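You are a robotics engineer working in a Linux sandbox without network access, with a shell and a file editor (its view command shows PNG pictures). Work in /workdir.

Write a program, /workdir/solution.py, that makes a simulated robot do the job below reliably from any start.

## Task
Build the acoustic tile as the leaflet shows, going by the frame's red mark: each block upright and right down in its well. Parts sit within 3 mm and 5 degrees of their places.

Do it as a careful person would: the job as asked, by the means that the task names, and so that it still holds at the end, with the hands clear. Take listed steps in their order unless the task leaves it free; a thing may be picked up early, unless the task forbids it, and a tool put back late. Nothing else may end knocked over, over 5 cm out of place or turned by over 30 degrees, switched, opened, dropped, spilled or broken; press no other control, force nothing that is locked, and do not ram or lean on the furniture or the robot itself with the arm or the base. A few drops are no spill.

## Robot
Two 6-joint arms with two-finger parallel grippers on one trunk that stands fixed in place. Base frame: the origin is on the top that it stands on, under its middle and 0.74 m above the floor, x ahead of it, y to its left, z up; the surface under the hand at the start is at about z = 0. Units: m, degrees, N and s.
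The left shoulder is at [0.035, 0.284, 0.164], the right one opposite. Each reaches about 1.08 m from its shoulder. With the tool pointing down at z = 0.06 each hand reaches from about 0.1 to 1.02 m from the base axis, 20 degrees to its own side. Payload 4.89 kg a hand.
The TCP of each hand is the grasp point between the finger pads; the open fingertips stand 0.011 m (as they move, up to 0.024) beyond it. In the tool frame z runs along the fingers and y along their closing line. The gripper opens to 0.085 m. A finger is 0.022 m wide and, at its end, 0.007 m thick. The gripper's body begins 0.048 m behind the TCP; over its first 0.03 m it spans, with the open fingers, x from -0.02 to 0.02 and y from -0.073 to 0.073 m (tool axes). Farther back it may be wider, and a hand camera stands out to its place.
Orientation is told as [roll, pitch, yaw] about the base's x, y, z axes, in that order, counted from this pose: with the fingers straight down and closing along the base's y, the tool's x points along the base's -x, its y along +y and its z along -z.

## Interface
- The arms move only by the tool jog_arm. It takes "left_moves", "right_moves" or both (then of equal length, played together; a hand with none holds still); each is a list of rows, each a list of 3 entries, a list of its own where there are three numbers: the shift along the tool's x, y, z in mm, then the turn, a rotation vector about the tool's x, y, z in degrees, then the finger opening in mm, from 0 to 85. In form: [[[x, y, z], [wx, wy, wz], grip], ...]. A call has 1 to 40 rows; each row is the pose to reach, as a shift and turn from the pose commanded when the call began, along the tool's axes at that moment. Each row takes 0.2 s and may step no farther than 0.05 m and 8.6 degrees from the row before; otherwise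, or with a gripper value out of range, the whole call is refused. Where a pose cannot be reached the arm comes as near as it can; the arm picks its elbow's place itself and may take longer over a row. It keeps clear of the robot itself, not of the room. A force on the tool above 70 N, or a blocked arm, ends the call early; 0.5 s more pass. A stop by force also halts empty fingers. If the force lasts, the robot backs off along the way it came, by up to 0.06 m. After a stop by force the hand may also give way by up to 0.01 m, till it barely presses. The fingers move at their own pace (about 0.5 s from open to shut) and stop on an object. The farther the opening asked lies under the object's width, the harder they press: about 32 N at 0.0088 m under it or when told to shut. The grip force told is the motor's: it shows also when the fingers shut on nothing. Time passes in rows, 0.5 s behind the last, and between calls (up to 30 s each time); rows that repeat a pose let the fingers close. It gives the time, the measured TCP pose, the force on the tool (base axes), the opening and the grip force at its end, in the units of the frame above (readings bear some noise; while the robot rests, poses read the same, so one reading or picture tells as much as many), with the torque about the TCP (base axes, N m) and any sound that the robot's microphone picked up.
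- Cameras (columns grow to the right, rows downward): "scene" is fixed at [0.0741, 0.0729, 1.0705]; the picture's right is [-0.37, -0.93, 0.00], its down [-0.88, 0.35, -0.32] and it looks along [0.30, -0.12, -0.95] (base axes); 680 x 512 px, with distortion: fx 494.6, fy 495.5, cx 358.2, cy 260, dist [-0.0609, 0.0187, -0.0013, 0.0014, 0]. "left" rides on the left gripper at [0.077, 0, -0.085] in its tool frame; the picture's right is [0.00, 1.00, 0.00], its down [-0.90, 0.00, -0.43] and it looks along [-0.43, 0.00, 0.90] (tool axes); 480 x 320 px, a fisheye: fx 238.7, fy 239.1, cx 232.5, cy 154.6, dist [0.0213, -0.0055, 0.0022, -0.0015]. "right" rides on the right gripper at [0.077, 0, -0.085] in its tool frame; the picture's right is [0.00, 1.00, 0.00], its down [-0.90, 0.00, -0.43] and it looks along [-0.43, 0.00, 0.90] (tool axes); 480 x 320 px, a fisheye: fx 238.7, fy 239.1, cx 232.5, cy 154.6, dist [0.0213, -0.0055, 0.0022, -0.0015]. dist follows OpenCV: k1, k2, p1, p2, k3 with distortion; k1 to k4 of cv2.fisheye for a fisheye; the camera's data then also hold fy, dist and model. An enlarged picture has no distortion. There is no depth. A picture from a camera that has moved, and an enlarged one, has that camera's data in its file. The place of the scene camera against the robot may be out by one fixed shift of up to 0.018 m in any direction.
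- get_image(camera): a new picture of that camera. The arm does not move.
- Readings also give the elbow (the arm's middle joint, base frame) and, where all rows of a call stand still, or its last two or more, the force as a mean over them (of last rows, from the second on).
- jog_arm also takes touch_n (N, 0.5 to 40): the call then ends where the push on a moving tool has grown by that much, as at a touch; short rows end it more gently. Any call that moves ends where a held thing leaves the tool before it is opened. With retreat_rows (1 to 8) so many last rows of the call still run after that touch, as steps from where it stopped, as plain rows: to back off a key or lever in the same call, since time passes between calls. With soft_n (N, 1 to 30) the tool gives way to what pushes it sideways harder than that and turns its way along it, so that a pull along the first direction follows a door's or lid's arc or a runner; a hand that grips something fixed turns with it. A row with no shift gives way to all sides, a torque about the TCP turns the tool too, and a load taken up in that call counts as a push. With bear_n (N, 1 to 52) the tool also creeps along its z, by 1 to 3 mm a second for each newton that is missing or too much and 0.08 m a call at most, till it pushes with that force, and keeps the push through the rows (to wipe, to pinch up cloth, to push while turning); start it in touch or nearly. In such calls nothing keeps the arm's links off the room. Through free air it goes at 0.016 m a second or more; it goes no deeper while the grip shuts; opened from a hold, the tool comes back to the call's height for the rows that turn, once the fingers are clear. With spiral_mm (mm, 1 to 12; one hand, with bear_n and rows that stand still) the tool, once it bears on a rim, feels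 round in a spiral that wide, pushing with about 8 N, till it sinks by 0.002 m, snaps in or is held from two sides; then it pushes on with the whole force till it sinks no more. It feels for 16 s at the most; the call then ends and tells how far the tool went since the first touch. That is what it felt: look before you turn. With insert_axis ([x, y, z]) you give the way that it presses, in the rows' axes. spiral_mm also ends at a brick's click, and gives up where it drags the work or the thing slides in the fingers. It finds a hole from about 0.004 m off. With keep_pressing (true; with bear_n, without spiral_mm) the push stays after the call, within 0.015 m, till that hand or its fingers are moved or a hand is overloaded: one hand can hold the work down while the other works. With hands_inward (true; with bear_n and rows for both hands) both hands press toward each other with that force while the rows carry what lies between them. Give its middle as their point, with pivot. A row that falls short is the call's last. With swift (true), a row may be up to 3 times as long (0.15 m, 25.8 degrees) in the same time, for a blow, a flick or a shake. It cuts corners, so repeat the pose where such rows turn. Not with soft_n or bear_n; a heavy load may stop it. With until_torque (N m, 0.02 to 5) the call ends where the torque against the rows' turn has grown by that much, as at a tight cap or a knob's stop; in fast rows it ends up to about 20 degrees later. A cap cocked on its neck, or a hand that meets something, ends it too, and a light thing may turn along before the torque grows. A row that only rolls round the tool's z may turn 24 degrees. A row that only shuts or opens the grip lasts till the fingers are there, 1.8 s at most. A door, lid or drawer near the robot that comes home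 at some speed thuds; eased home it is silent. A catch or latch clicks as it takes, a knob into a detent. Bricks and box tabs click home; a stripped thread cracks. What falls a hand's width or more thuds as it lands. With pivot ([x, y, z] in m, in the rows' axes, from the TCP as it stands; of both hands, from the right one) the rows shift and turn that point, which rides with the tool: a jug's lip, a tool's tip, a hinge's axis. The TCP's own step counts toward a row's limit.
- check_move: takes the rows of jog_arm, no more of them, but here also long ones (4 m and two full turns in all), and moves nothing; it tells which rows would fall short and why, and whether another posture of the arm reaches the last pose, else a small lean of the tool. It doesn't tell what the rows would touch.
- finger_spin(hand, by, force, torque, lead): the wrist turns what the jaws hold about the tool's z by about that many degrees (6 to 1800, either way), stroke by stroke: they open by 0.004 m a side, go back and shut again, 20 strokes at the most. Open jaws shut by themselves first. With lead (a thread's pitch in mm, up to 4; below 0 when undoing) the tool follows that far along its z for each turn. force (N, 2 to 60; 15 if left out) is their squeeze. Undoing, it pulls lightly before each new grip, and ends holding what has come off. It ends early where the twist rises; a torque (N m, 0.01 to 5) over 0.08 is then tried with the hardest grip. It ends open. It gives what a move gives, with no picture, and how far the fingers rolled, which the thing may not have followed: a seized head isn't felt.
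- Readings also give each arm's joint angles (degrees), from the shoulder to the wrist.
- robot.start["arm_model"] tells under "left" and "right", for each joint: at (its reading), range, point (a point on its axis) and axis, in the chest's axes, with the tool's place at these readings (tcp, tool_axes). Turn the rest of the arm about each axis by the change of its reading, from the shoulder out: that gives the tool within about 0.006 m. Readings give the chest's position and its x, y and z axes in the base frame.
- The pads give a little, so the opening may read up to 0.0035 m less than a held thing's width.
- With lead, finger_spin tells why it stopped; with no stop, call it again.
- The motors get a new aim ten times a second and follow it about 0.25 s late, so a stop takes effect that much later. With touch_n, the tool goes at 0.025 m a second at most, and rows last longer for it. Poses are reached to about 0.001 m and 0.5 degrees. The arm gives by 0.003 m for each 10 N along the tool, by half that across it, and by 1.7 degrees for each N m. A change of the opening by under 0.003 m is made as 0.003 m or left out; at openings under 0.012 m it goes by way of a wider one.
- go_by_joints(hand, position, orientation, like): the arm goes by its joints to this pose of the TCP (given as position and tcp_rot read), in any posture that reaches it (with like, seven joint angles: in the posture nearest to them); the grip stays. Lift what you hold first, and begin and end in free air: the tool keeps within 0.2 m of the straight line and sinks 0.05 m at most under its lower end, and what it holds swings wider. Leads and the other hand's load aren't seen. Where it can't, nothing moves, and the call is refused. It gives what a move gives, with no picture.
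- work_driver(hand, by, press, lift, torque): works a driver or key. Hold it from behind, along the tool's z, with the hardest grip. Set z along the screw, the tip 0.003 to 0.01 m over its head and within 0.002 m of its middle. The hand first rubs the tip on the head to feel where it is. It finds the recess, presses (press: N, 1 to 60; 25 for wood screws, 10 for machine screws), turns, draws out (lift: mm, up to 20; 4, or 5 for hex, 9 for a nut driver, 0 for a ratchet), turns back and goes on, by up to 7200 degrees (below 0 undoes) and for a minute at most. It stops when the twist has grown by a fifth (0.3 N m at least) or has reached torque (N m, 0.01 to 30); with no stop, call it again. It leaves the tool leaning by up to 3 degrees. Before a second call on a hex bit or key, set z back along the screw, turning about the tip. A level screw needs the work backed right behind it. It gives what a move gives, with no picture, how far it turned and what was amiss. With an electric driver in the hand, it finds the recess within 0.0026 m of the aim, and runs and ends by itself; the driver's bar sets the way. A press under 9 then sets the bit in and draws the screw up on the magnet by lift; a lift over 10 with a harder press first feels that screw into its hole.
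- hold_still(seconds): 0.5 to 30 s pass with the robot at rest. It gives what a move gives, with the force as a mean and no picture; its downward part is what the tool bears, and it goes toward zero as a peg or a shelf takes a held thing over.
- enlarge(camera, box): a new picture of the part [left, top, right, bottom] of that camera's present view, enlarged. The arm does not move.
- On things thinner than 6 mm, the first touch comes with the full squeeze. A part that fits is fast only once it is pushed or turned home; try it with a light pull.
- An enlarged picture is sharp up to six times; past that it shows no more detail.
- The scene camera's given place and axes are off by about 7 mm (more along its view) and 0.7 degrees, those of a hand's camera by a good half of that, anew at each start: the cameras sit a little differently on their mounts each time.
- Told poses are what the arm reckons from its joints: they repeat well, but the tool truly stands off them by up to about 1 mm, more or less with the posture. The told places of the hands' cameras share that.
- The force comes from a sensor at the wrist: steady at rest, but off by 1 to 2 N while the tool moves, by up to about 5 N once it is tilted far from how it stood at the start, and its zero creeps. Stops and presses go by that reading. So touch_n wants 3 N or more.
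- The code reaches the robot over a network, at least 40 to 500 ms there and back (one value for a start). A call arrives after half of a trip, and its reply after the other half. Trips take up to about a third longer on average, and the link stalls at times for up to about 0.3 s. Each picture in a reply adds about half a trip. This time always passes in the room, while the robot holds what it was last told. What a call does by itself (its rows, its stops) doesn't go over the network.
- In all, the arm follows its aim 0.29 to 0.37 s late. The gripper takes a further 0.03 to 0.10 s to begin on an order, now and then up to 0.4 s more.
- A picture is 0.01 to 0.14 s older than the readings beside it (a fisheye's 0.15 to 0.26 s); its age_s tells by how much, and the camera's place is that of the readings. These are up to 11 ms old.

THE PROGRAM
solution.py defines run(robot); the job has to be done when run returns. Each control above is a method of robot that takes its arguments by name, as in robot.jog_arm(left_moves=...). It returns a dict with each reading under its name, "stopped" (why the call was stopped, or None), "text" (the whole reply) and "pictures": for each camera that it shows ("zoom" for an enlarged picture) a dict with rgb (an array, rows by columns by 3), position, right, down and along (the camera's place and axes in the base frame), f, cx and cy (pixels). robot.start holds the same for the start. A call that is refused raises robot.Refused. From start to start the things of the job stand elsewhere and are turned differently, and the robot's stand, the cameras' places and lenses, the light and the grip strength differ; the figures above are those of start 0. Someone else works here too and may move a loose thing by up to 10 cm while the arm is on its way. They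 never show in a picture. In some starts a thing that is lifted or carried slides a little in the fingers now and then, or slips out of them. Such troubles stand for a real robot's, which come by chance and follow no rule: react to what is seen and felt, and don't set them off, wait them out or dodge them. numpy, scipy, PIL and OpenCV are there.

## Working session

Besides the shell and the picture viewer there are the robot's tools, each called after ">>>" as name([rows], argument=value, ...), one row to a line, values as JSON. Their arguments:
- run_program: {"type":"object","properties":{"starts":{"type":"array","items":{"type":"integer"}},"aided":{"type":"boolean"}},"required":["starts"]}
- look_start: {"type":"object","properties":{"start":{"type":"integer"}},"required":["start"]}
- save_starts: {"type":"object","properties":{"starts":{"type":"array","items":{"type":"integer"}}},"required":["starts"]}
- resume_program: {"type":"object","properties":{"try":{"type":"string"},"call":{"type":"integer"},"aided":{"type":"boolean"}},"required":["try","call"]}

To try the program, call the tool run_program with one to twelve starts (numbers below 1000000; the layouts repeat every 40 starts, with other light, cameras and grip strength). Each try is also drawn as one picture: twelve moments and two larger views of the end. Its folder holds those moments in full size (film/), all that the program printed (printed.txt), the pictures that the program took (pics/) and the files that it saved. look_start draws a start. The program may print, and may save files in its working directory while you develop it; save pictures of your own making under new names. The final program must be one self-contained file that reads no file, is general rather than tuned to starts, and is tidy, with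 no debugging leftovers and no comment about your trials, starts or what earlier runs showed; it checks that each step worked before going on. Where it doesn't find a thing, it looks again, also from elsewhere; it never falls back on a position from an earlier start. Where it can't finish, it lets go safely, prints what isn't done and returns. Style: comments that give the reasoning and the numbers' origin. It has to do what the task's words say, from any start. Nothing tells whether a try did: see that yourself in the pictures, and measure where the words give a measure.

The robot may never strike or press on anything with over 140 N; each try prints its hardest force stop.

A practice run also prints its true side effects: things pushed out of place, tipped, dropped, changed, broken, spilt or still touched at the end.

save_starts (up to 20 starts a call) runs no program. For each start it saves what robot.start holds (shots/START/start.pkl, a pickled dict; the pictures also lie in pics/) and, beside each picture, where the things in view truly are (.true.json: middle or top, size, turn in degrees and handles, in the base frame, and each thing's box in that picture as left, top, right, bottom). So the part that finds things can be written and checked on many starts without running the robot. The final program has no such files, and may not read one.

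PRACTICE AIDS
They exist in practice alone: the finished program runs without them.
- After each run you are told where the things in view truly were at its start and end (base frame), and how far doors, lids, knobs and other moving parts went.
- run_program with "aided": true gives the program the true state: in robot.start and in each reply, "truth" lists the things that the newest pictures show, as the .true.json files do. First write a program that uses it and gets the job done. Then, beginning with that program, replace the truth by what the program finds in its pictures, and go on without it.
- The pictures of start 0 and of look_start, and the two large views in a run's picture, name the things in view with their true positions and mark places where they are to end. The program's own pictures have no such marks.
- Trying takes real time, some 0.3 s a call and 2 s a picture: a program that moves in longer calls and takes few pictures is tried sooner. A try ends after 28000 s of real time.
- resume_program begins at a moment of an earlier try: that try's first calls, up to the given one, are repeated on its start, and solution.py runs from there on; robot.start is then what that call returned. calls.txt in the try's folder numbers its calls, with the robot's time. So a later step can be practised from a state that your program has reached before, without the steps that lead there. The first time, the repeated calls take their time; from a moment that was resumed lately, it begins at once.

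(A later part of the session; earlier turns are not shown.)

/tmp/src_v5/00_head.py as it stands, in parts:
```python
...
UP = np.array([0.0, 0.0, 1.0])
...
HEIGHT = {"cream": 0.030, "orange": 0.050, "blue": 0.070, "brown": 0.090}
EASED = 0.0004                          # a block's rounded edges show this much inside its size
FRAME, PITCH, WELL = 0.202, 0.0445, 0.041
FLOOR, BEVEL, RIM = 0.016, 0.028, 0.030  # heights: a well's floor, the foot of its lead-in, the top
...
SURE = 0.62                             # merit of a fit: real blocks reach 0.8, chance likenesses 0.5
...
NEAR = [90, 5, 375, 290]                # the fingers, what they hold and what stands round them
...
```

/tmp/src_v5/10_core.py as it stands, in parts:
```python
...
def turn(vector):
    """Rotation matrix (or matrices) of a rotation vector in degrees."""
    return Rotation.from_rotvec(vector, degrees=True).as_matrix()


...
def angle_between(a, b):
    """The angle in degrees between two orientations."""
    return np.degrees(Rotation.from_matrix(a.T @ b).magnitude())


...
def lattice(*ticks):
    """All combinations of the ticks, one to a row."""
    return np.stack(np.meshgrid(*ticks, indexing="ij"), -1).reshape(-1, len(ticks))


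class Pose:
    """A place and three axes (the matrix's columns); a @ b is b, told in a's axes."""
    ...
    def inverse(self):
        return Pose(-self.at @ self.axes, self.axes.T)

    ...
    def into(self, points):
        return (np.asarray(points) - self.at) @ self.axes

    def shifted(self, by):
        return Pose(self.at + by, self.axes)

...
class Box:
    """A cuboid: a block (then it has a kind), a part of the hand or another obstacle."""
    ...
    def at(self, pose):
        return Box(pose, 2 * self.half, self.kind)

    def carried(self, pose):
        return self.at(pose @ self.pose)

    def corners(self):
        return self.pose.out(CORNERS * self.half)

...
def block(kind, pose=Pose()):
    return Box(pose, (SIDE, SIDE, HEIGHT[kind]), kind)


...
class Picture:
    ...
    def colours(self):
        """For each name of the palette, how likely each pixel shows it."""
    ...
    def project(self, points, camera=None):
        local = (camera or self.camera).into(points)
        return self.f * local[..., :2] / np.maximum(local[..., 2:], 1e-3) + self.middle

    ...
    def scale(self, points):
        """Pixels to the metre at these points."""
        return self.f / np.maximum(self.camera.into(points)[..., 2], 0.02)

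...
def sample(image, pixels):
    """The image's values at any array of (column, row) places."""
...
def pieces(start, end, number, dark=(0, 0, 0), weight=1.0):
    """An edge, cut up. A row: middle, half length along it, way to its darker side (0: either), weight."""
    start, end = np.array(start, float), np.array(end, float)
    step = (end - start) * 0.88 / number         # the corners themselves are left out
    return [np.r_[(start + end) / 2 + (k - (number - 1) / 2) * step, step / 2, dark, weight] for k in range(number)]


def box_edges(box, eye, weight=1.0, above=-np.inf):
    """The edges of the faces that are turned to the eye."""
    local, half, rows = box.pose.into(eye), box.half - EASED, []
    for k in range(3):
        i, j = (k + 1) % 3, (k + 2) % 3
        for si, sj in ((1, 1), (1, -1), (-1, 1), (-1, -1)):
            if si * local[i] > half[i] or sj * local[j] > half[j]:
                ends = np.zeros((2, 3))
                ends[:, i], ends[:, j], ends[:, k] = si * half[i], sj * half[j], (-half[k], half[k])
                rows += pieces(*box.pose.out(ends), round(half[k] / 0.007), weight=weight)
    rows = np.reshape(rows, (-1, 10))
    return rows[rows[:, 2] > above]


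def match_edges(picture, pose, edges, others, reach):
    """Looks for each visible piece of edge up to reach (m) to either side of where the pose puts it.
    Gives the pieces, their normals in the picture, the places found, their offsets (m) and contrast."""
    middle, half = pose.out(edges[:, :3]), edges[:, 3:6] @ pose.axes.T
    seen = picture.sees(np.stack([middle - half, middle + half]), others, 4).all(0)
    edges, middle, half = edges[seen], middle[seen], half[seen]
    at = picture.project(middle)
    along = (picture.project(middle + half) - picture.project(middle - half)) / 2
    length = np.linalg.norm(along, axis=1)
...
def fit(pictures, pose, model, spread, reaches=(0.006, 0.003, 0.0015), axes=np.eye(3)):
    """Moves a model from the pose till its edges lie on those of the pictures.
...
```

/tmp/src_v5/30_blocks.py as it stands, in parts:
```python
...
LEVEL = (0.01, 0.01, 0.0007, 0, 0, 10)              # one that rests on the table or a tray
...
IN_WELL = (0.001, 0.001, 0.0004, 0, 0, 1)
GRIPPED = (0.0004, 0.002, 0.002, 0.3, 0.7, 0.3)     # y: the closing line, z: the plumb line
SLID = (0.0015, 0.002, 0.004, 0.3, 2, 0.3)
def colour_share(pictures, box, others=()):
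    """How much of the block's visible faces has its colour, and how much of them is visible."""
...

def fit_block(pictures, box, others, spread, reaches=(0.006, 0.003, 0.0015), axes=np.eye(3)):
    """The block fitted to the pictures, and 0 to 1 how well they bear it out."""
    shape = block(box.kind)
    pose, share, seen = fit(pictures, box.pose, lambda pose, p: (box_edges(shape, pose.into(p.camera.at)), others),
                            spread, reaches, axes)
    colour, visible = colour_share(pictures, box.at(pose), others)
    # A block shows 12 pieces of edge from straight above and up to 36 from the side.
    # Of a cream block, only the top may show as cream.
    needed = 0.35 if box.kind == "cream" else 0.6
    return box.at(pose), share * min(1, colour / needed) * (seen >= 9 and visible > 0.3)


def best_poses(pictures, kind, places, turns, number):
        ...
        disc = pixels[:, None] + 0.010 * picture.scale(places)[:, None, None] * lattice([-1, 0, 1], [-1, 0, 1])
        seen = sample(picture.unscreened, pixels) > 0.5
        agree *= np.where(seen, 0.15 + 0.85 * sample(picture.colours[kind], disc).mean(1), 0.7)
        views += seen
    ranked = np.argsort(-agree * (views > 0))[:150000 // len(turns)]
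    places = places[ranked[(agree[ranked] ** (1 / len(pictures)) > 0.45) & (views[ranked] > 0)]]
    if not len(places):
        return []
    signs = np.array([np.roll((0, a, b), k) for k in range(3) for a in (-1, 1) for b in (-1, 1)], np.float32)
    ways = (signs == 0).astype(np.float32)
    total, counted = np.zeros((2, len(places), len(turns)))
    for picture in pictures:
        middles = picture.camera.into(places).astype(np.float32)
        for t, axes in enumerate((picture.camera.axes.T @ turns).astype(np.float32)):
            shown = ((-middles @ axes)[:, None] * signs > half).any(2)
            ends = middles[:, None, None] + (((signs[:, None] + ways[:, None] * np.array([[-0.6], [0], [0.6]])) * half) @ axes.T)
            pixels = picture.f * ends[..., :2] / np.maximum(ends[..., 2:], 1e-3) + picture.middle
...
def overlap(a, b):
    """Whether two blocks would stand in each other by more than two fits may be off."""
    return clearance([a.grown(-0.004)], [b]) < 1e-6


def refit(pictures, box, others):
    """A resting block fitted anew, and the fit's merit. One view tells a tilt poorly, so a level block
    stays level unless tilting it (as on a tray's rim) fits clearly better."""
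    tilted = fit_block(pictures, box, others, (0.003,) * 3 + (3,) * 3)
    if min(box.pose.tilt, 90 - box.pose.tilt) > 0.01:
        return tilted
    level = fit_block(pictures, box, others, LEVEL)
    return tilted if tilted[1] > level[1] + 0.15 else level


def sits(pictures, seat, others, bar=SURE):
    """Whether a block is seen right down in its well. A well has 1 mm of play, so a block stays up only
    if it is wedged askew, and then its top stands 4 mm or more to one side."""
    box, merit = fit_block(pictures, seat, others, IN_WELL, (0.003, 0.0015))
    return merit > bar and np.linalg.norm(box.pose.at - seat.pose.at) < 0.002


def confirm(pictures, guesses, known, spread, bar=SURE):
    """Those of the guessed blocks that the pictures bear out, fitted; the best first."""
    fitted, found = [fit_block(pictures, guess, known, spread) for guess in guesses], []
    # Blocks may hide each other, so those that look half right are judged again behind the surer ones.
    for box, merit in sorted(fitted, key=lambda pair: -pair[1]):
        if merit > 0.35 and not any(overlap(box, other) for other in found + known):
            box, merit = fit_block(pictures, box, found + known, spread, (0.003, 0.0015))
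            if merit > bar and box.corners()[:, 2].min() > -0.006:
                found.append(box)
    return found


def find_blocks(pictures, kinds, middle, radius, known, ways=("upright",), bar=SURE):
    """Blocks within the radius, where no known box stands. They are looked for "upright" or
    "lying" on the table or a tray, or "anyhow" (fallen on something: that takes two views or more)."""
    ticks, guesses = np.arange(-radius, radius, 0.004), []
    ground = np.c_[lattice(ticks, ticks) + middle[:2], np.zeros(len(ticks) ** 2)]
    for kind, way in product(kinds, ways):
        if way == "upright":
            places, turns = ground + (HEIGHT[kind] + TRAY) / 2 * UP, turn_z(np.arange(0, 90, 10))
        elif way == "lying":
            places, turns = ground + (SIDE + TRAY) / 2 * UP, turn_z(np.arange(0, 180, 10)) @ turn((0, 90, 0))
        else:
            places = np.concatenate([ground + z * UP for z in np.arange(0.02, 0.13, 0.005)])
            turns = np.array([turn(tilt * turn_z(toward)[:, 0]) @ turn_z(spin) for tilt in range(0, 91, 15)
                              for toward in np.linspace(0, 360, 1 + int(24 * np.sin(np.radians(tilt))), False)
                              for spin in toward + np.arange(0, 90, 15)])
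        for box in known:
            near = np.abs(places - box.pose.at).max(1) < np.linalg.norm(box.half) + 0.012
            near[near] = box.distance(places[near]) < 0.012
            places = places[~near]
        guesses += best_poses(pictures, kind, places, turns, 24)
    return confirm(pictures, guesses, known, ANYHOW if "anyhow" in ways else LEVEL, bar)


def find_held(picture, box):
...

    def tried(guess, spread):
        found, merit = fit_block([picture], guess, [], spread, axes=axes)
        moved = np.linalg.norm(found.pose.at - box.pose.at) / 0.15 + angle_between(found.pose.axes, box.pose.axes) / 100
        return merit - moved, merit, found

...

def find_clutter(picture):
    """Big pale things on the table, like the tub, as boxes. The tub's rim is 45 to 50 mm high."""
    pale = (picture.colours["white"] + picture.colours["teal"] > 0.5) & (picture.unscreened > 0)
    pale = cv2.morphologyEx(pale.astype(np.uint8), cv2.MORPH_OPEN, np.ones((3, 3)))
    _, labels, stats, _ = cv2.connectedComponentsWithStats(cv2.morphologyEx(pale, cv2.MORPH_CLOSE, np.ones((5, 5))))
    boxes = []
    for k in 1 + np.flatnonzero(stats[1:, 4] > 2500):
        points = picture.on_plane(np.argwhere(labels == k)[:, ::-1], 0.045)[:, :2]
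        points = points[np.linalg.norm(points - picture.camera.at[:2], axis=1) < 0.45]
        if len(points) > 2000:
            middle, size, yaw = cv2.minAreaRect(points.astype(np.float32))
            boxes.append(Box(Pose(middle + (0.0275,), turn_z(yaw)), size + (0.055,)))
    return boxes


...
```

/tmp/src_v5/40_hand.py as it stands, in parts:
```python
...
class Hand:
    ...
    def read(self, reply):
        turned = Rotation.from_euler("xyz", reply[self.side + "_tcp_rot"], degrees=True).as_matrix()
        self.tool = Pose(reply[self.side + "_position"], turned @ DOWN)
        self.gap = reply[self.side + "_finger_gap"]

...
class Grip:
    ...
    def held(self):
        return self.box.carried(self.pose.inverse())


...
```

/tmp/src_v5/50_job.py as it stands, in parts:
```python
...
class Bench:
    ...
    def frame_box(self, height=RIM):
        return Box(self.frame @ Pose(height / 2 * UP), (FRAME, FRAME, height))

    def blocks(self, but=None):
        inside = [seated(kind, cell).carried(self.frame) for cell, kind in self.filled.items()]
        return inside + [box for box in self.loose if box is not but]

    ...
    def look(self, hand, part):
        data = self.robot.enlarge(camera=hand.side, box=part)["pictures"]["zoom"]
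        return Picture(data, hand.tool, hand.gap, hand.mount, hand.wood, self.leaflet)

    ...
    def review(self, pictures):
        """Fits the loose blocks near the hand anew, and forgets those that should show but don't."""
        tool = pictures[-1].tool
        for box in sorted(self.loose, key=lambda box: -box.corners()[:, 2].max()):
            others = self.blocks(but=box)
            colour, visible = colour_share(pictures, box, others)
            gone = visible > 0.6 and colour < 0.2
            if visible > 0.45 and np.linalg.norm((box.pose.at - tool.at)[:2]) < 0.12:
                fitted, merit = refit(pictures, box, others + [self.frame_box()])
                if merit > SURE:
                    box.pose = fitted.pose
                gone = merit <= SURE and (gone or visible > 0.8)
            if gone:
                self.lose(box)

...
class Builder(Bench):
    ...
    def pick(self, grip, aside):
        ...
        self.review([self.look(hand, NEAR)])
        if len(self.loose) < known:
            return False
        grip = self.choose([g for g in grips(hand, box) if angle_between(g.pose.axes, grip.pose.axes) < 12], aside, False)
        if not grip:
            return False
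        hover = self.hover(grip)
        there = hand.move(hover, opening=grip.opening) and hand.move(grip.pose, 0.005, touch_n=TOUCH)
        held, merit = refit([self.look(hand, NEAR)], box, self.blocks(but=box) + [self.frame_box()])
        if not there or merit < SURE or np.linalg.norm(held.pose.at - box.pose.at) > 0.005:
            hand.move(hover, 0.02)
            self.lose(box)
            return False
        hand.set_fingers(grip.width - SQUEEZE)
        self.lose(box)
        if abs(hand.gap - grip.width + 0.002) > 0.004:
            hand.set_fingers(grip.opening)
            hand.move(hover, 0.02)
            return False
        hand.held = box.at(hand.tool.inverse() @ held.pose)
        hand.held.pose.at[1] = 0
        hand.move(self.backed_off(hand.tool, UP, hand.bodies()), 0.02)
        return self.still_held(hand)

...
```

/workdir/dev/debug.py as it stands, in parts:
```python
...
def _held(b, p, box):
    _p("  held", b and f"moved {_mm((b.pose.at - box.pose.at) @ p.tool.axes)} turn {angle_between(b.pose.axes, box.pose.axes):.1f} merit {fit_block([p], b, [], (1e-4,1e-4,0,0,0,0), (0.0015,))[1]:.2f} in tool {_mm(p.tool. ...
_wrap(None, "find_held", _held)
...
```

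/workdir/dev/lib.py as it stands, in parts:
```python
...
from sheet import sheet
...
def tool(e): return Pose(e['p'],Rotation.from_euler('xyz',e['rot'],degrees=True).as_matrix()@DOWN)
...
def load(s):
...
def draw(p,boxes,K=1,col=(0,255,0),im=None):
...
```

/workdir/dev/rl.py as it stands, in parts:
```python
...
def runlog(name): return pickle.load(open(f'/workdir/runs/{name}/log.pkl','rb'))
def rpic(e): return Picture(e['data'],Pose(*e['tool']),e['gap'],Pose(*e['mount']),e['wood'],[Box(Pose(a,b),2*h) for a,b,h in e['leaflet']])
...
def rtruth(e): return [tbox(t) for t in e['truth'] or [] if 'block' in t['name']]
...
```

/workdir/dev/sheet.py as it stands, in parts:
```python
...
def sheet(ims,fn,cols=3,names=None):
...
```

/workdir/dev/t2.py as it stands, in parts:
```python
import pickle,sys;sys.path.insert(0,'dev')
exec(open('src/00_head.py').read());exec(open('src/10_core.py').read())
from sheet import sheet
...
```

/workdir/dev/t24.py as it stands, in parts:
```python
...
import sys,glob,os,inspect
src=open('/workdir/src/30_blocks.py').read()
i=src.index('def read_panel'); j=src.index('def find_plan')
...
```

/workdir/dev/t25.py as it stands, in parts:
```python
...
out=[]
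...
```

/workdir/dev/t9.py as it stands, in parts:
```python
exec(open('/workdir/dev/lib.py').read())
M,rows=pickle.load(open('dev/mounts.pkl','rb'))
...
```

View /tmp/a.png

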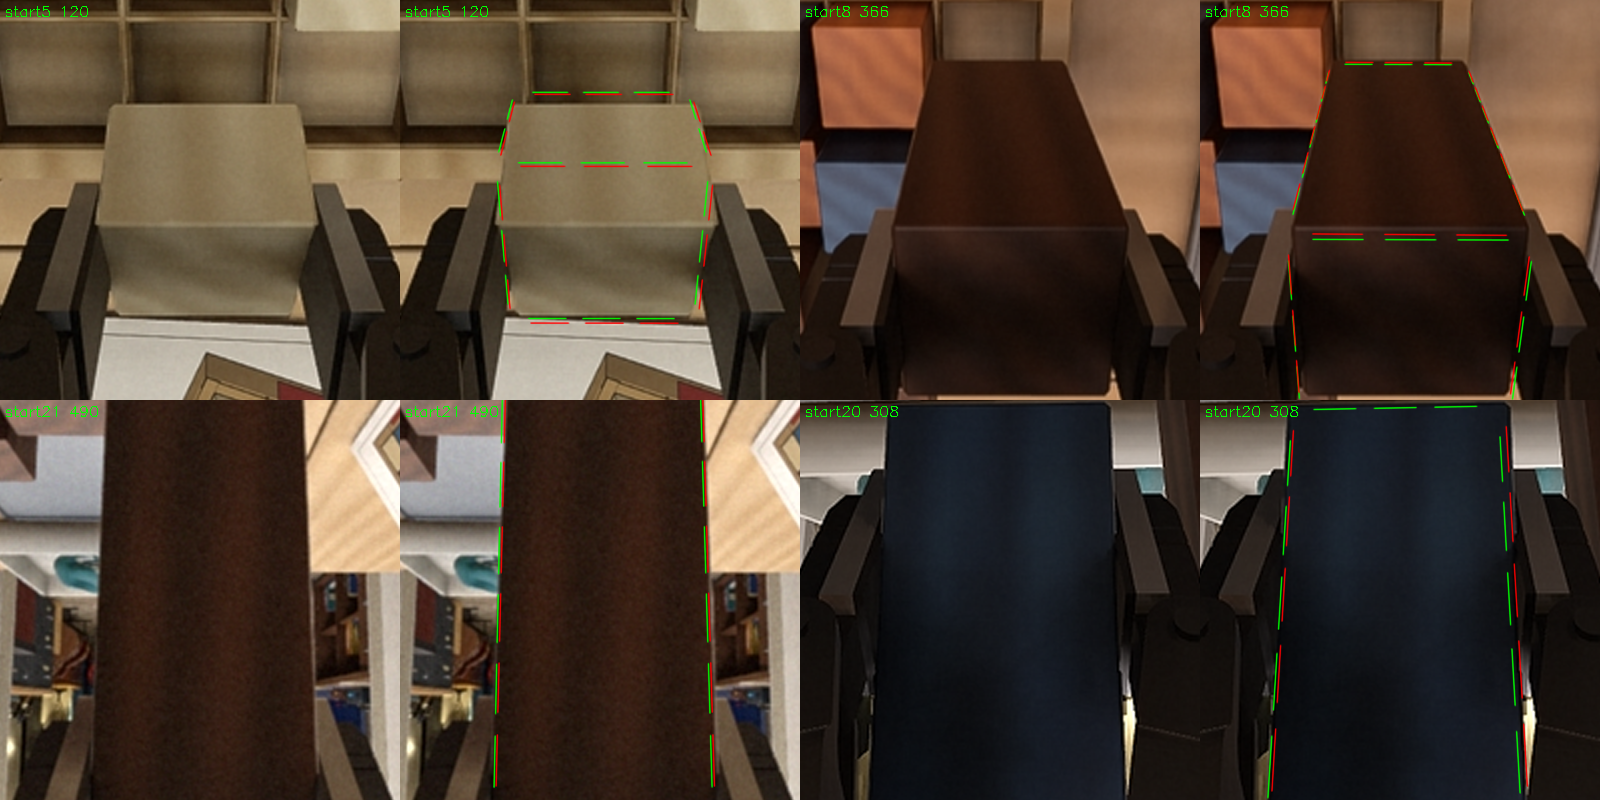

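```bash
cd /workdir && python3 - <<'EOF'
p='src/10_core.py'; s=open(p).read()
old=s[s.index('def box_edges'):s.index('def match_edges')]
new='''def box_edges(box, eye, weight=1.0, above=-np.inf):
    """The edges of the faces that are turned to the eye. A face that shows under 2 mm wide is left out,
    or one edge in the picture would count for two."""
    local, half, rows = box.pose.into(eye), box.half - EASED, []
    way = np.abs(local) / np.linalg.norm(local)
    shown = np.sign(local) * ((way - half / np.linalg.norm(local)) * 2 * (way @ half - way * half) > 0.002)
    shown[way.argmax()] = np.sign(local[way.argmax()])
    for k in range(3):
        i, j = (k + 1) % 3, (k + 2) % 3
        for si, sj in ((1, 1), (1, -1), (-1, 1), (-1, -1)):
            if si == shown[i] or sj == shown[j]:
                ends = np.zeros((2, 3))
                ends[:, i], ends[:, j], ends[:, k] = si * half[i], sj * half[j], (-half[k], half[k])
                rows += pieces(*box.pose.out(ends), round(half[k] / 0.007), weight=weight)
    rows = np.reshape(rows, (-1, 10))
    return rows[rows[:, 2] > above]


'''
s=s.replace(old,new); open(p,'w').write(s)

p='src/30_blocks.py'; s=open(p).read()
old=s[s.index('def fit_block'):s.index('    signs = np.array([np.roll')]
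new='''class Fit:
    """A block fitted to the pictures. Its merit tells from 0 to 1 how well they bear it out. Rival poses
    are compared by their support instead, or one that hides a faint edge would beat the true one."""

    def __init__(self, pictures, box, others, spread, reaches=(0.006, 0.003, 0.0015), axes=np.eye(3)):
        shape = block(box.kind)
        pose, share, seen = fit(pictures, box.pose, lambda pose, p: (box_edges(shape, pose.into(p.camera.at)), others),
                                spread, reaches, axes)
        self.box = box.at(pose)
        colour, visible = colour_share(pictures, self.box, others)
        # A block shows 12 pieces of edge from straight above and up to 36 from the side.
        # Of a cream block, only the top may show as cream.
        needed = 0.35 if box.kind == "cream" else 0.6
        self.merit = share * min(1, colour / needed) * (seen >= 9 and visible > 0.3)
        self.support = seen * (2 * self.merit - 1)              # pieces that are there, less those that aren't


def likely_places(pictures, kind, places, number):
    """Those of the places, up to that number, where the pictures best show this kind's colour."""
    agree, views = np.ones(len(places)), np.zeros(len(places))
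    for picture in pictures:
        # Whichever way a block is turned, its outline holds a disc of 15 mm radius round its middle.
        pixels = picture.project(places)
        disc = pixels[:, None] + 0.010 * picture.scale(places)[:, None, None] * lattice([-1, 0, 1], [-1, 0, 1])
        seen = sample(picture.unscreened, pixels) > 0.5
        agree *= np.where(seen, 0.15 + 0.85 * sample(picture.colours[kind], disc).mean(1), 0.7)
        views += seen
    ranked = np.argsort(-agree * (views > 0))[:number]
    return places[ranked[(agree[ranked] ** (1 / len(pictures)) > 0.45) & (views[ranked] > 0)]]


def best_poses(pictures, kind, places, turns, number):
    """Tries a block's edges at all the places in all the turns; gives the few that look best, well apart."""
    if not len(places):
        return []
    half = block(kind).half
'''
s=s.replace(old,new)
old=s[s.index('def refit'):s.index('def find_blocks')]
new='''def refit(pictures, box, others):
    """A resting block fitted anew. One view tells a tilt poorly, so a level block stays level unless
    tilting it (as on a tray's rim) bears out a whole edge more."""
    tilted = Fit(pictures, box, others, (0.003,) * 3 + (3,) * 3)
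    if min(box.pose.tilt, 90 - box.pose.tilt) > 0.01:
        return tilted
    level = Fit(pictures, box, others, LEVEL)
    return tilted if tilted.support > level.support + 5 else level


def sits(pictures, seat, others, bar=SURE):
    """Whether a block is seen right down in its well. A well has 1 mm of play, so a block stays up only
    if it is wedged askew, and then its top stands 4 mm or more to one side."""
    found = Fit(pictures, seat, others, IN_WELL, (0.003, 0.0015))
    return found.merit > bar and np.linalg.norm(found.box.pose.at - seat.pose.at) < 0.002


def confirm(pictures, guesses, known, spread, bar=SURE):
    """Those of the guessed blocks that the pictures bear out, fitted; the best first."""
    boxes = []
    # Blocks may hide each other, so those that look half right are judged again behind the surer ones.
    for found in sorted((Fit(pictures, guess, known, spread) for guess in guesses), key=lambda found: -found.merit):
        if found.merit > 0.35 and not any(overlap(found.box, other) for other in boxes + known):
            found = Fit(pictures, found.box, boxes + known, spread, (0.003, 0.0015))
            if found.merit > bar and found.box.corners()[:, 2].min() > -0.006:
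                boxes.append(found.box)
    return boxes


'''
s=s.replace(old,new)
s=s.replace("        guesses += best_poses(pictures, kind, places, turns, 24)\n","        guesses += best_poses(pictures, kind, likely_places(pictures, kind, places, 150000 // len(turns)), turns, 24)\n")
old=s[s.index('    def tried(guess, spread)'):s.index('def find_clutter')]
new='''    def worth(found):
        """A slide of 8 mm or a swing of 5 degrees has to be borne out by one more piece of edge."""
        pose = found.box.pose
        return found.support - np.linalg.norm(pose.at - box.pose.at) / 0.008 - angle_between(pose.axes, box.pose.axes) / 5

    fits = [Fit([picture], box, [], GRIPPED, axes=axes)]
    if fits[0].merit < 0.85 or np.linalg.norm(fits[0].box.pose.at - box.pose.at) > 0.002:
        ticks = np.arange(-0.033, 0.034, 0.003)
        turns = turn(np.outer(np.arange(-40, 41, 5), across)) @ box.pose.axes
        guesses = [box.at(box.pose.shifted(-slide * UP)) for slide in np.arange(0.003, 0.03, 0.003)]
        guesses += best_poses([picture], box.kind, box.pose.at + lattice(ticks, [0], ticks) @ axes.T, turns, 12)
        fits += [Fit([picture], guess, [], SLID, axes=axes) for guess in guesses]
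    best = max(fits, key=worth)
    return best.box if best.merit > SURE else box


'''
s=s.replace(old,new); open(p,'w').write(s)

p='src/50_job.py'; s=open(p).read()
s=s.replace('''                fitted, merit = refit(pictures, box, others + [self.frame_box()])
                if merit > SURE:
                    box.pose = fitted.pose
                gone = merit <= SURE and (gone or visible > 0.8)
''','''                found = refit(pictures, box, others + [self.frame_box()])
                if found.merit > SURE:
                    box.pose = found.box.pose
                gone = found.merit <= SURE and (gone or visible > 0.8)
''')
s=s.replace('''        held, merit = refit([self.look(hand, NEAR)], box, self.blocks(but=box) + [self.frame_box()])
        if not there or merit < SURE or np.linalg.norm(held.pose.at - box.pose.at) > 0.005:''','''        found = refit([self.look(hand, NEAR)], box, self.blocks(but=box) + [self.frame_box()])
        if not there or found.merit < SURE or np.linalg.norm(found.box.pose.at - box.pose.at) > 0.005:''')
s=s.replace("hand.held = box.at(hand.tool.inverse() @ held.pose)","hand.held = found.box.carried(hand.tool.inverse())")
open(p,'w').write(s)
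# dev shims
s=open('dev/lib.py').read()
if 'def fit_block' not in s:
    s+='''def fit_block(*a,**k):
    f=Fit(*a,**k);return f.box,f.merit
def refit2(*a):
    f=refit(*a);return f.box,f.merit
'''
    open('dev/lib.py','w').write(s)
for f in ('t22','t25'):
    s=open(f'dev/{f}.py').read().replace('refit([','refit2([');open(f'dev/{f}.py','w').write(s)
s=open('dev/debug.py').read().replace("fit_block([p], b, [], (1e-4,1e-4,0,0,0,0), (0.0015,))[1]","Fit([p], b, [], (1e-4,1e-4,0,0,0,0), (0.0015,)).merit");open('dev/debug.py','w').write(s)
EOF
grep -n 'fit_block' src/*.py dev/debug.py; python3 dev/t26.py real;  python3 dev/t26.py slid; python3 dev/t25.py 015 014
```

```text
cream 195 xy med 0.81 p95 1.94 | z med -0.77 | tilt med 0.26 p95 2.04 | bad 8
orange 77 xy med 0.83 p95 1.60 | z med -0.55 | tilt med 0.38 p95 0.94 | bad 0
blue 75 xy med 0.73 p95 1.55 | z med -0.73 | tilt med 0.36 p95 1.07 | bad 2
brown 66 xy med 0.76 p95 1.71 | z med -0.66 | tilt med 0.32 p95 0.77 | bad 3
   start11 101 cream xy 1.8 z -3.1 tilt err 4.8 true 5
   start2 103 cream xy 1.7 z -2.4 tilt err 3.8 true 4
   start3 116 cream xy 1.6 z -3.0 tilt err 5.8 true 6
   start5 100 cream xy 3.1 z -3.4 tilt err 4.8 true 5
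   start6 99 cream xy 2.4 z -2.2 tilt err 3.7 true 4
   start8 109 cream xy 1.4 z -3.2 tilt err 3.8 true 4
   start8 366 brown xy 0.4 z 3.3 tilt err 0.3 true 0
   start9 110 cream xy 0.3 z -2.3 tilt err 3.9 true 4
   start20 308 blue xy 2.7 z -0.9 tilt err 4.4 true 5
   start21 350 blue xy 3.2 z -0.9 tilt err 1.4 true 2
   start21 490 brown xy 3.5 z -0.3 tilt err 3.7 true 4
   start34 187 cream xy 3.4 z -0.9 tilt err 9.7 true 11
   start38 431 brown xy 3.5 z -3.4 tilt err 4.6 true 5
cream 88 xy med 0.80 p95 2.25 | z med -0.47 | tilt med 0.40 p95 8.42 | bad 6
orange 36 xy med 0.88 p95 1.83 | z med -0.77 | tilt med 0.48 p95 1.31 | bad 1
blue 39 xy med 0.70 p95 1.60 | z med -0.56 | tilt med 0.36 p95 0.89 | bad 1
brown 24 xy med 0.66 p95 1.92 | z med -0.45 | tilt med 0.31 p95 0.76 | bad 1
   start8 s11 a-17 91 cream xy 5.0 z 29.3 tilt err 16.8 true 0
   start8 s23 a-0 146 orange xy 1.4 z -3.3 tilt err 3.2 true 1
   start24 s17 a-18 308 blue xy 2.4 z 0.7 tilt err 4.2 true 1
   start26 s5 a-17 45 cream xy 1.5 z 17.0 tilt err 44.5 true 0
   start26 s8 a12 82 cream xy 17.5 z 25.3 tilt err 8.8 true 0
   start27 s6 a10 45 cream xy 2.6 z -2.9 tilt err 10.3 true 0
   start29 s18 a14 335 brown xy 6.1 z 0.9 tilt err 9.0 true 1
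   start32 s12 a19 45 cream xy 2.2 z -0.7 tilt err 7.7 true 0
   start36 s7 a-16 87 cream xy 5.7 z -3.9 tilt err 16.1 true 0
014_start17 383 brown dist 212 true 86 before 0.0 after 0.0 merit 0.52 level 0.52 tilted 0.48 [ 0.4 -0.6 -3.8]
014_start17 396 brown dist 163 true 86 before 0.0 after 0.0 merit 0.48 level 0.48 tilted 0.56 [ 1.3 -1.1 -4.6]
014_start17 402 brown dist 158 true 86 before 0.0 after 3.3 merit 0.59 level 0.37 tilted 0.59 [ 0.8 -2.1 -0.2]
014_start17 408 brown dist 189 true 86 before 0.0 after 0.0 merit 0.59 level 0.59 tilted 0.63 [ 3.9  0.6 -4.6]
014_start17 411 brown dist 42 true 86 before 0.0 after 0.0 merit 0.89 level 0.89 tilted 0.70 [ 3.5  1.2 -3.8]
014_start19 216 orange dist 110 true 90 before 0.0 after 0.0 merit 0.70 level 0.70 tilted 0.74 [-1.   7.3  2.9]
014_start20 299 blue dist 140 true 95 before 0.0 after 3.0 merit 0.90 level 0.76 tilted 0.90 [ 1.2 -1.  -0.8]
014_start20 302 blue dist 17 true 95 before 0.0 after 0.0 merit 1.00 level 1.00 tilted 1.00 [ 0.7 -0.1 -4.2]
014_start21 336 blue dist 155 true 95 before 0.0 after 0.0 merit 0.56 level 0.56 tilted 0.70 [ 1.1 -0.3 -6.7]
014_start21 342 blue dist 155 true 95 before 0.0 after 0.0 merit 0.64 level 0.64 tilted 0.68 [ 2.3 -1.5 -6.6]
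014_start21 345 blue dist 45 true 95 before 0.0 after 0.0 merit 0.88 level 0.88 tilted 1.00 [-0.7  1.6 -5.6]
014_start21 485 brown dist 44 true 86 before 0.0 after 0.0 merit 1.00 level 1.00 tilted 1.00 [ 0.1  0.8 -2.5]
015_start30 40 cream dist 28 true 0 before 4.9 after 3.1 merit 1.00 level 0.95 tilted 1.00 [ 0.2  1.  -1. ]
015_start30 62 cream dist 29 true 0 before 4.8 after 3.1 merit 0.95 level 1.00 tilted 0.95 [ 0.5  0.9 -1.1]
015_start30 86 cream dist 111 true 25 before 22.6 after 22.4 merit 0.88 level 0.79 tilted 0.88 [-0.  -0.5 -2.8]
015_start31 443 blue dist 124 true 78 before 12.1 after 10.3 merit 0.94 level 0.95 tilted 0.94 [-1.6 -0.8 -1.6]
015_start31 446 blue dist 24 true 78 before 10.3 after 10.1 merit 1.00 level 1.00 tilted 1.00 [-0.9 -0.2  0. ]
015_start34 179 cream dist 129 true 17 before 0.0 after 0.0 merit 1.00 level 1.00 tilted 0.75 [ 1.9 -3.2 -5.6]
015_start34 182 cream dist 29 true 17 before 0.0 after 0.0 merit 0.74 level 0.74 tilted 1.00 [ 0.7 -0.9 -4.9]
015_start36 40 cream dist 28 true 0 before 5.5 after 3.3 merit 1.00 level 0.89 tilted 1.00 [ 0.   0.1 -1.2]
015_start38 423 brown dist 163 true 93 before 0.0 after 0.0 merit 0.85 level 0.85 tilted 0.89 [-1.4  1.2 -5.1]
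015_start38 426 brown dist 23 true 93 before 0.0 after 0.0 merit 1.00 level 1.00 tilted 1.00 [-2.2  3.8 -4.4]
447 tilted truly 48
```

```bash
cd /workdir && time python3 dev/t22.py 015 & cd /workdir && python3 dev/t22.py 013 014 > /tmp/t22b.txt; wait; echo; cat /tmp/t22b.txt
```

```text
MISS 015_start34 21 orange [0.213 0.18  0.03 ]
FALSE 015_start35 34 orange [ 0.341 -0.403  0.028]
MISS 015_start35 34 orange [ 0.34 -0.39  0.03]
('empty', 'cream') 203 median -0.13 [(-1.0, 'start28', 89), (-1.0, 'start28', 107), (-1.0, 'start29', 88), (-1.0, 'start29', 107)]
('grip', 'blue') 24 median 1.00 [(0.96, 'start35', 206), (1.0, 'start28', 203), (1.0, 'start28', 222), (1.0, 'start29', 204)]
('grip', 'brown') 24 median 1.00 [(0.96, 'start28', 309), (1.0, 'start28', 324), (1.0, 'start29', 295), (1.0, 'start29', 312)]
('grip', 'cream') 56 median 1.00 [(0.89, 'start34', 108), (0.89, 'start38', 76), (0.95, 'start33', 106), (0.95, 'start34', 216)]
('grip', 'orange') 24 median 1.00 [(1.0, 'start28', 131), (1.0, 'start28', 146), (1.0, 'start29', 132), (1.0, 'start29', 151)]
('held', 'blue') 24 median 1.00 [(0.92, 'start30', 331), (0.92, 'start38', 327), (0.96, 'start31', 414), (0.96, 'start34', 384)]
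('held', 'brown') 24 median 1.00 [(0.92, 'start7', 421), (0.93, 'start33', 308), (0.93, 'start36', 321), (0.96, 'start28', 329)]
('held', 'cream') 55 median 0.95 [(0.74, 'start30', 45), (0.79, 'start30', 94), (0.79, 'start36', 45), (0.83, 'start30', 48)]
('held', 'orange') 24 median 1.00 [(0.87, 'start31', 114), (0.91, 'start37', 167), (0.96, 'start32', 138), (0.96, 'start33', 181)]
('hover', 'blue') 24 median 1.00 [(0.92, 'start35', 203), (0.96, 'start32', 111), (0.96, 'start33', 85), (0.97, 'start31', 224)]
('hover', 'brown') 24 median 1.00 [(0.94, 'start37', 287), (0.96, 'start30', 392), (0.96, 'start30', 411), (0.96, 'start36', 298)]
('hover', 'cream') 44 median 0.95 [(0.67, 'start31', 89), (0.76, 'start36', 37), (0.8, 'start30', 59), (0.81, 'start36', 79)]
('hover', 'orange') 22 median 1.00 [(1.0, 'start28', 128), (1.0, 'start28', 143), (1.0, 'start29', 129), (1.0, 'start29', 148)]
('letgo', 'blue') 25 median 0.95 [(0.0, 'start37', 303), (0.81, 'start31', 420), (0.85, 'start31', 402), (0.85, 'start35', 219)]
('letgo', 'brown') 24 median 0.95 [(0.86, 'start30', 408), (0.86, 'start36', 329), (0.86, 'start36', 346), (0.86, 'start37', 376)]
('letgo', 'cream') 42 median 1.00 [(0.93, 'start28', 125), (0.93, 'start29', 67), (0.93, 'start29', 88), (0.93, 'start30', 100)]
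('letgo', 'orange') 24 median 0.94 [(0.89, 'start29', 164), (0.89, 'start30', 245), (0.89, 'start36', 150), (0.89, 'start37', 174)]
('survey', 'blue') 48 median 1.00 [(0.88, 'start30', 34), (0.88, 'start35', 34), (0.91, 'start36', 34), (0.91, 'start31', 34)]
('survey', 'brown') 48 median 0.92 [(0.8, 'start34', 21), (0.81, 'start28', 34), (0.83, 'start30', 21), (0.83, 'start30', 34)]
('survey', 'cream') 48 median 1.00 [(0.67, 'start34', 34), (0.8, 'start30', 34), (0.8, 'start33', 34), (0.8, 'start34', 34)]
('survey', 'orange') 46 median 0.95 [(0.83, 'start36', 21), (0.84, 'start38', 34), (0.84, 'start36', 21), (0.85, 'start31', 34)]

MISS 014_start21 21 orange [0.263 0.23  0.03 ]
('empty', 'cream') 409 median -0.17 [(-1.0, 'start10', 100), (-1.0, 'start10', 120), (-1.0, 'start12', 70), (-1.0, 'start12', 89)]
('grip', 'blue') 40 median 1.00 [(0.85, 'start24', 241), (0.96, 'start13', 184), (1.0, 'start10', 199), (1.0, 'start10', 217)]
('grip', 'brown') 36 median 1.00 [(1.0, 'start10', 274), (1.0, 'start10', 293), (1.0, 'start12', 261), (1.0, 'start12', 278)]
('grip', 'cream') 114 median 1.00 [(0.89, 'start34', 104), (0.89, 'start18', 58), (0.89, 'start19', 41), (0.89, 'start23', 115)]
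('grip', 'orange') 42 median 1.00 [(1.0, 'start10', 126), (1.0, 'start10', 143), (1.0, 'start12', 113), (1.0, 'start12', 132)]
('held', 'blue') 40 median 1.00 [(0.95, 'start27', 251), (0.96, 'start12', 212), (0.96, 'start16', 210), (0.96, 'start17', 245)]
('held', 'brown') 36 median 1.00 [(0.96, 'start27', 357), (0.96, 'start12', 283), (0.96, 'start16', 285), (0.96, 'start25', 284)]
('held', 'cream') 100 median 0.95 [(0.82, 'start27', 120), (0.84, 'start20', 103), (0.88, 'start27', 45), (0.89, 'start12', 45)]
('held', 'orange') 42 median 1.00 [(0.91, 'start18', 153), (0.91, 'start24', 160), (0.91, 'start34', 165), (0.96, 'start10', 131)]
('hover', 'blue') 39 median 1.00 [(0.96, 'start17', 99), (0.96, 'start4', 101), (0.97, 'start27', 209), (1.0, 'start10', 104)]
('hover', 'brown') 35 median 1.00 [(0.95, 'start24', 206), (0.96, 'start26', 262), (1.0, 'start10', 271), (1.0, 'start10', 290)]
('hover', 'cream') 91 median 1.00 [(0.75, 'start10', 37), (0.76, 'start21', 124), (0.76, 'start27', 37), (0.76, 'start27', 93)]
('hover', 'orange') 42 median 1.00 [(0.91, 'start20', 150), (0.96, 'start17', 147), (1.0, 'start10', 123), (1.0, 'start10', 140)]
('letgo', 'blue') 41 median 0.95 [(0.0, 'start24', 316), (0.85, 'start13', 197), (0.85, 'start16', 199), (0.85, 'start24', 275)]
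('letgo', 'brown') 36 median 0.95 [(0.86, 'start25', 273), (0.86, 'start27', 363), (0.9, 'start4', 351), (0.9, 'start10', 306)]
('letgo', 'cream') 87 median 1.00 [(0.93, 'start10', 73), (0.93, 'start13', 69), (0.93, 'start13', 89), (0.93, 'start14', 60)]
('letgo', 'orange') 42 median 0.94 [(0.83, 'start12', 126), (0.83, 'start23', 161), (0.89, 'start10', 137), (0.89, 'start13', 126)]
('survey', 'blue') 84 median 1.00 [(0.87, 'start25', 21), (0.88, 'start19', 21), (0.91, 'start13', 34), (0.91, 'start7', 34)]
('survey', 'brown') 84 median 0.94 [(0.83, 'start12', 21), (0.83, 'start7', 21), (0.83, 'start18', 21), (0.83, 'start21', 34)]
('survey', 'cream') 84 median 1.00 [(0.67, 'start34', 34), (0.67, 'start34', 34), (0.8, 'start13', 34), (0.8, 'start25', 21)]
('survey', 'orange') 83 median 0.95 [(0.68, 'start34', 21), (0.7, 'start34', 21), (0.79, 'start24', 21), (0.8, 'start18', 21)]
real	0m55.957s
user	0m54.075s
sys	0m1.397s
```

```bash
cd /workdir && cat > /tmp/t.py <<'EOF'
exec(open('/workdir/dev/rl.py').read())
ims=[];names=[]
for n,k,at in [('015_start34',21,(0.213,0.18,0.03)),('014_start21',21,(0.263,0.23,0.03)),('015_start35',34,(0.34,-0.39,0.03))]:
    e=[e for e in runlog(n) if e['n']==k][0]; p=rpic(e);T=rtruth(e);b=min(T,key=lambda t:np.linalg.norm(t.pose.at-at))
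    F=Pose(*e['frame']);G=find_blocks([p],HEIGHT,p.tool.at,0.25,[Box(F@Pose(FLOOR/2*UP),(FRAME,FRAME,FLOOR))])
    f=Fit([p],b,[t for t in T if t is not b],LEVEL);print(f.merit,f.support,colour_share([p],f.box),f.box.pose.at.round(4))
    K=5
    im=cv2.resize(p.rgb.astype(np.uint8),None,fx=K,fy=K,interpolation=cv2.INTER_CUBIC)
    c=(p.project(b.pose.at)*K).astype(int); raw=im.copy()
    im=draw(p,[f.box],K,(0,255,0),im); im=draw(p,G,K,(255,0,0),im)
    s=np.s_[max(c[1]-240,0):max(c[1]-240,0)+480,max(c[0]-240,0):max(c[0]-240,0)+480]
    col=cv2.resize(np.uint8(255*np.dstack([p.colours['orange'],p.colours['brown'],p.colours['wood']])),None,fx=K,fy=K)
    ims+= [p.rgb.astype(np.uint8),raw[s],im[s],col[s]]; names+=[f'{n[4:]} {k}']*4
sheet(ims,'/tmp/a.png',4,names)
EOF
python3 /tmp/t.py
```

```text
0.4756962060928345 -0.7291138172149658 (np.float32(0.28541774), 1.0) [0.2132 0.1795 0.0299]
0.5549637079238892 1.6489112377166748 (np.float32(0.33297825), 1.0) [0.2626 0.2298 0.03  ]
0.7235820105201319 8.496116399765013 (np.float32(0.4582686), 1.0) [ 0.3398 -0.3906  0.03  ]
```

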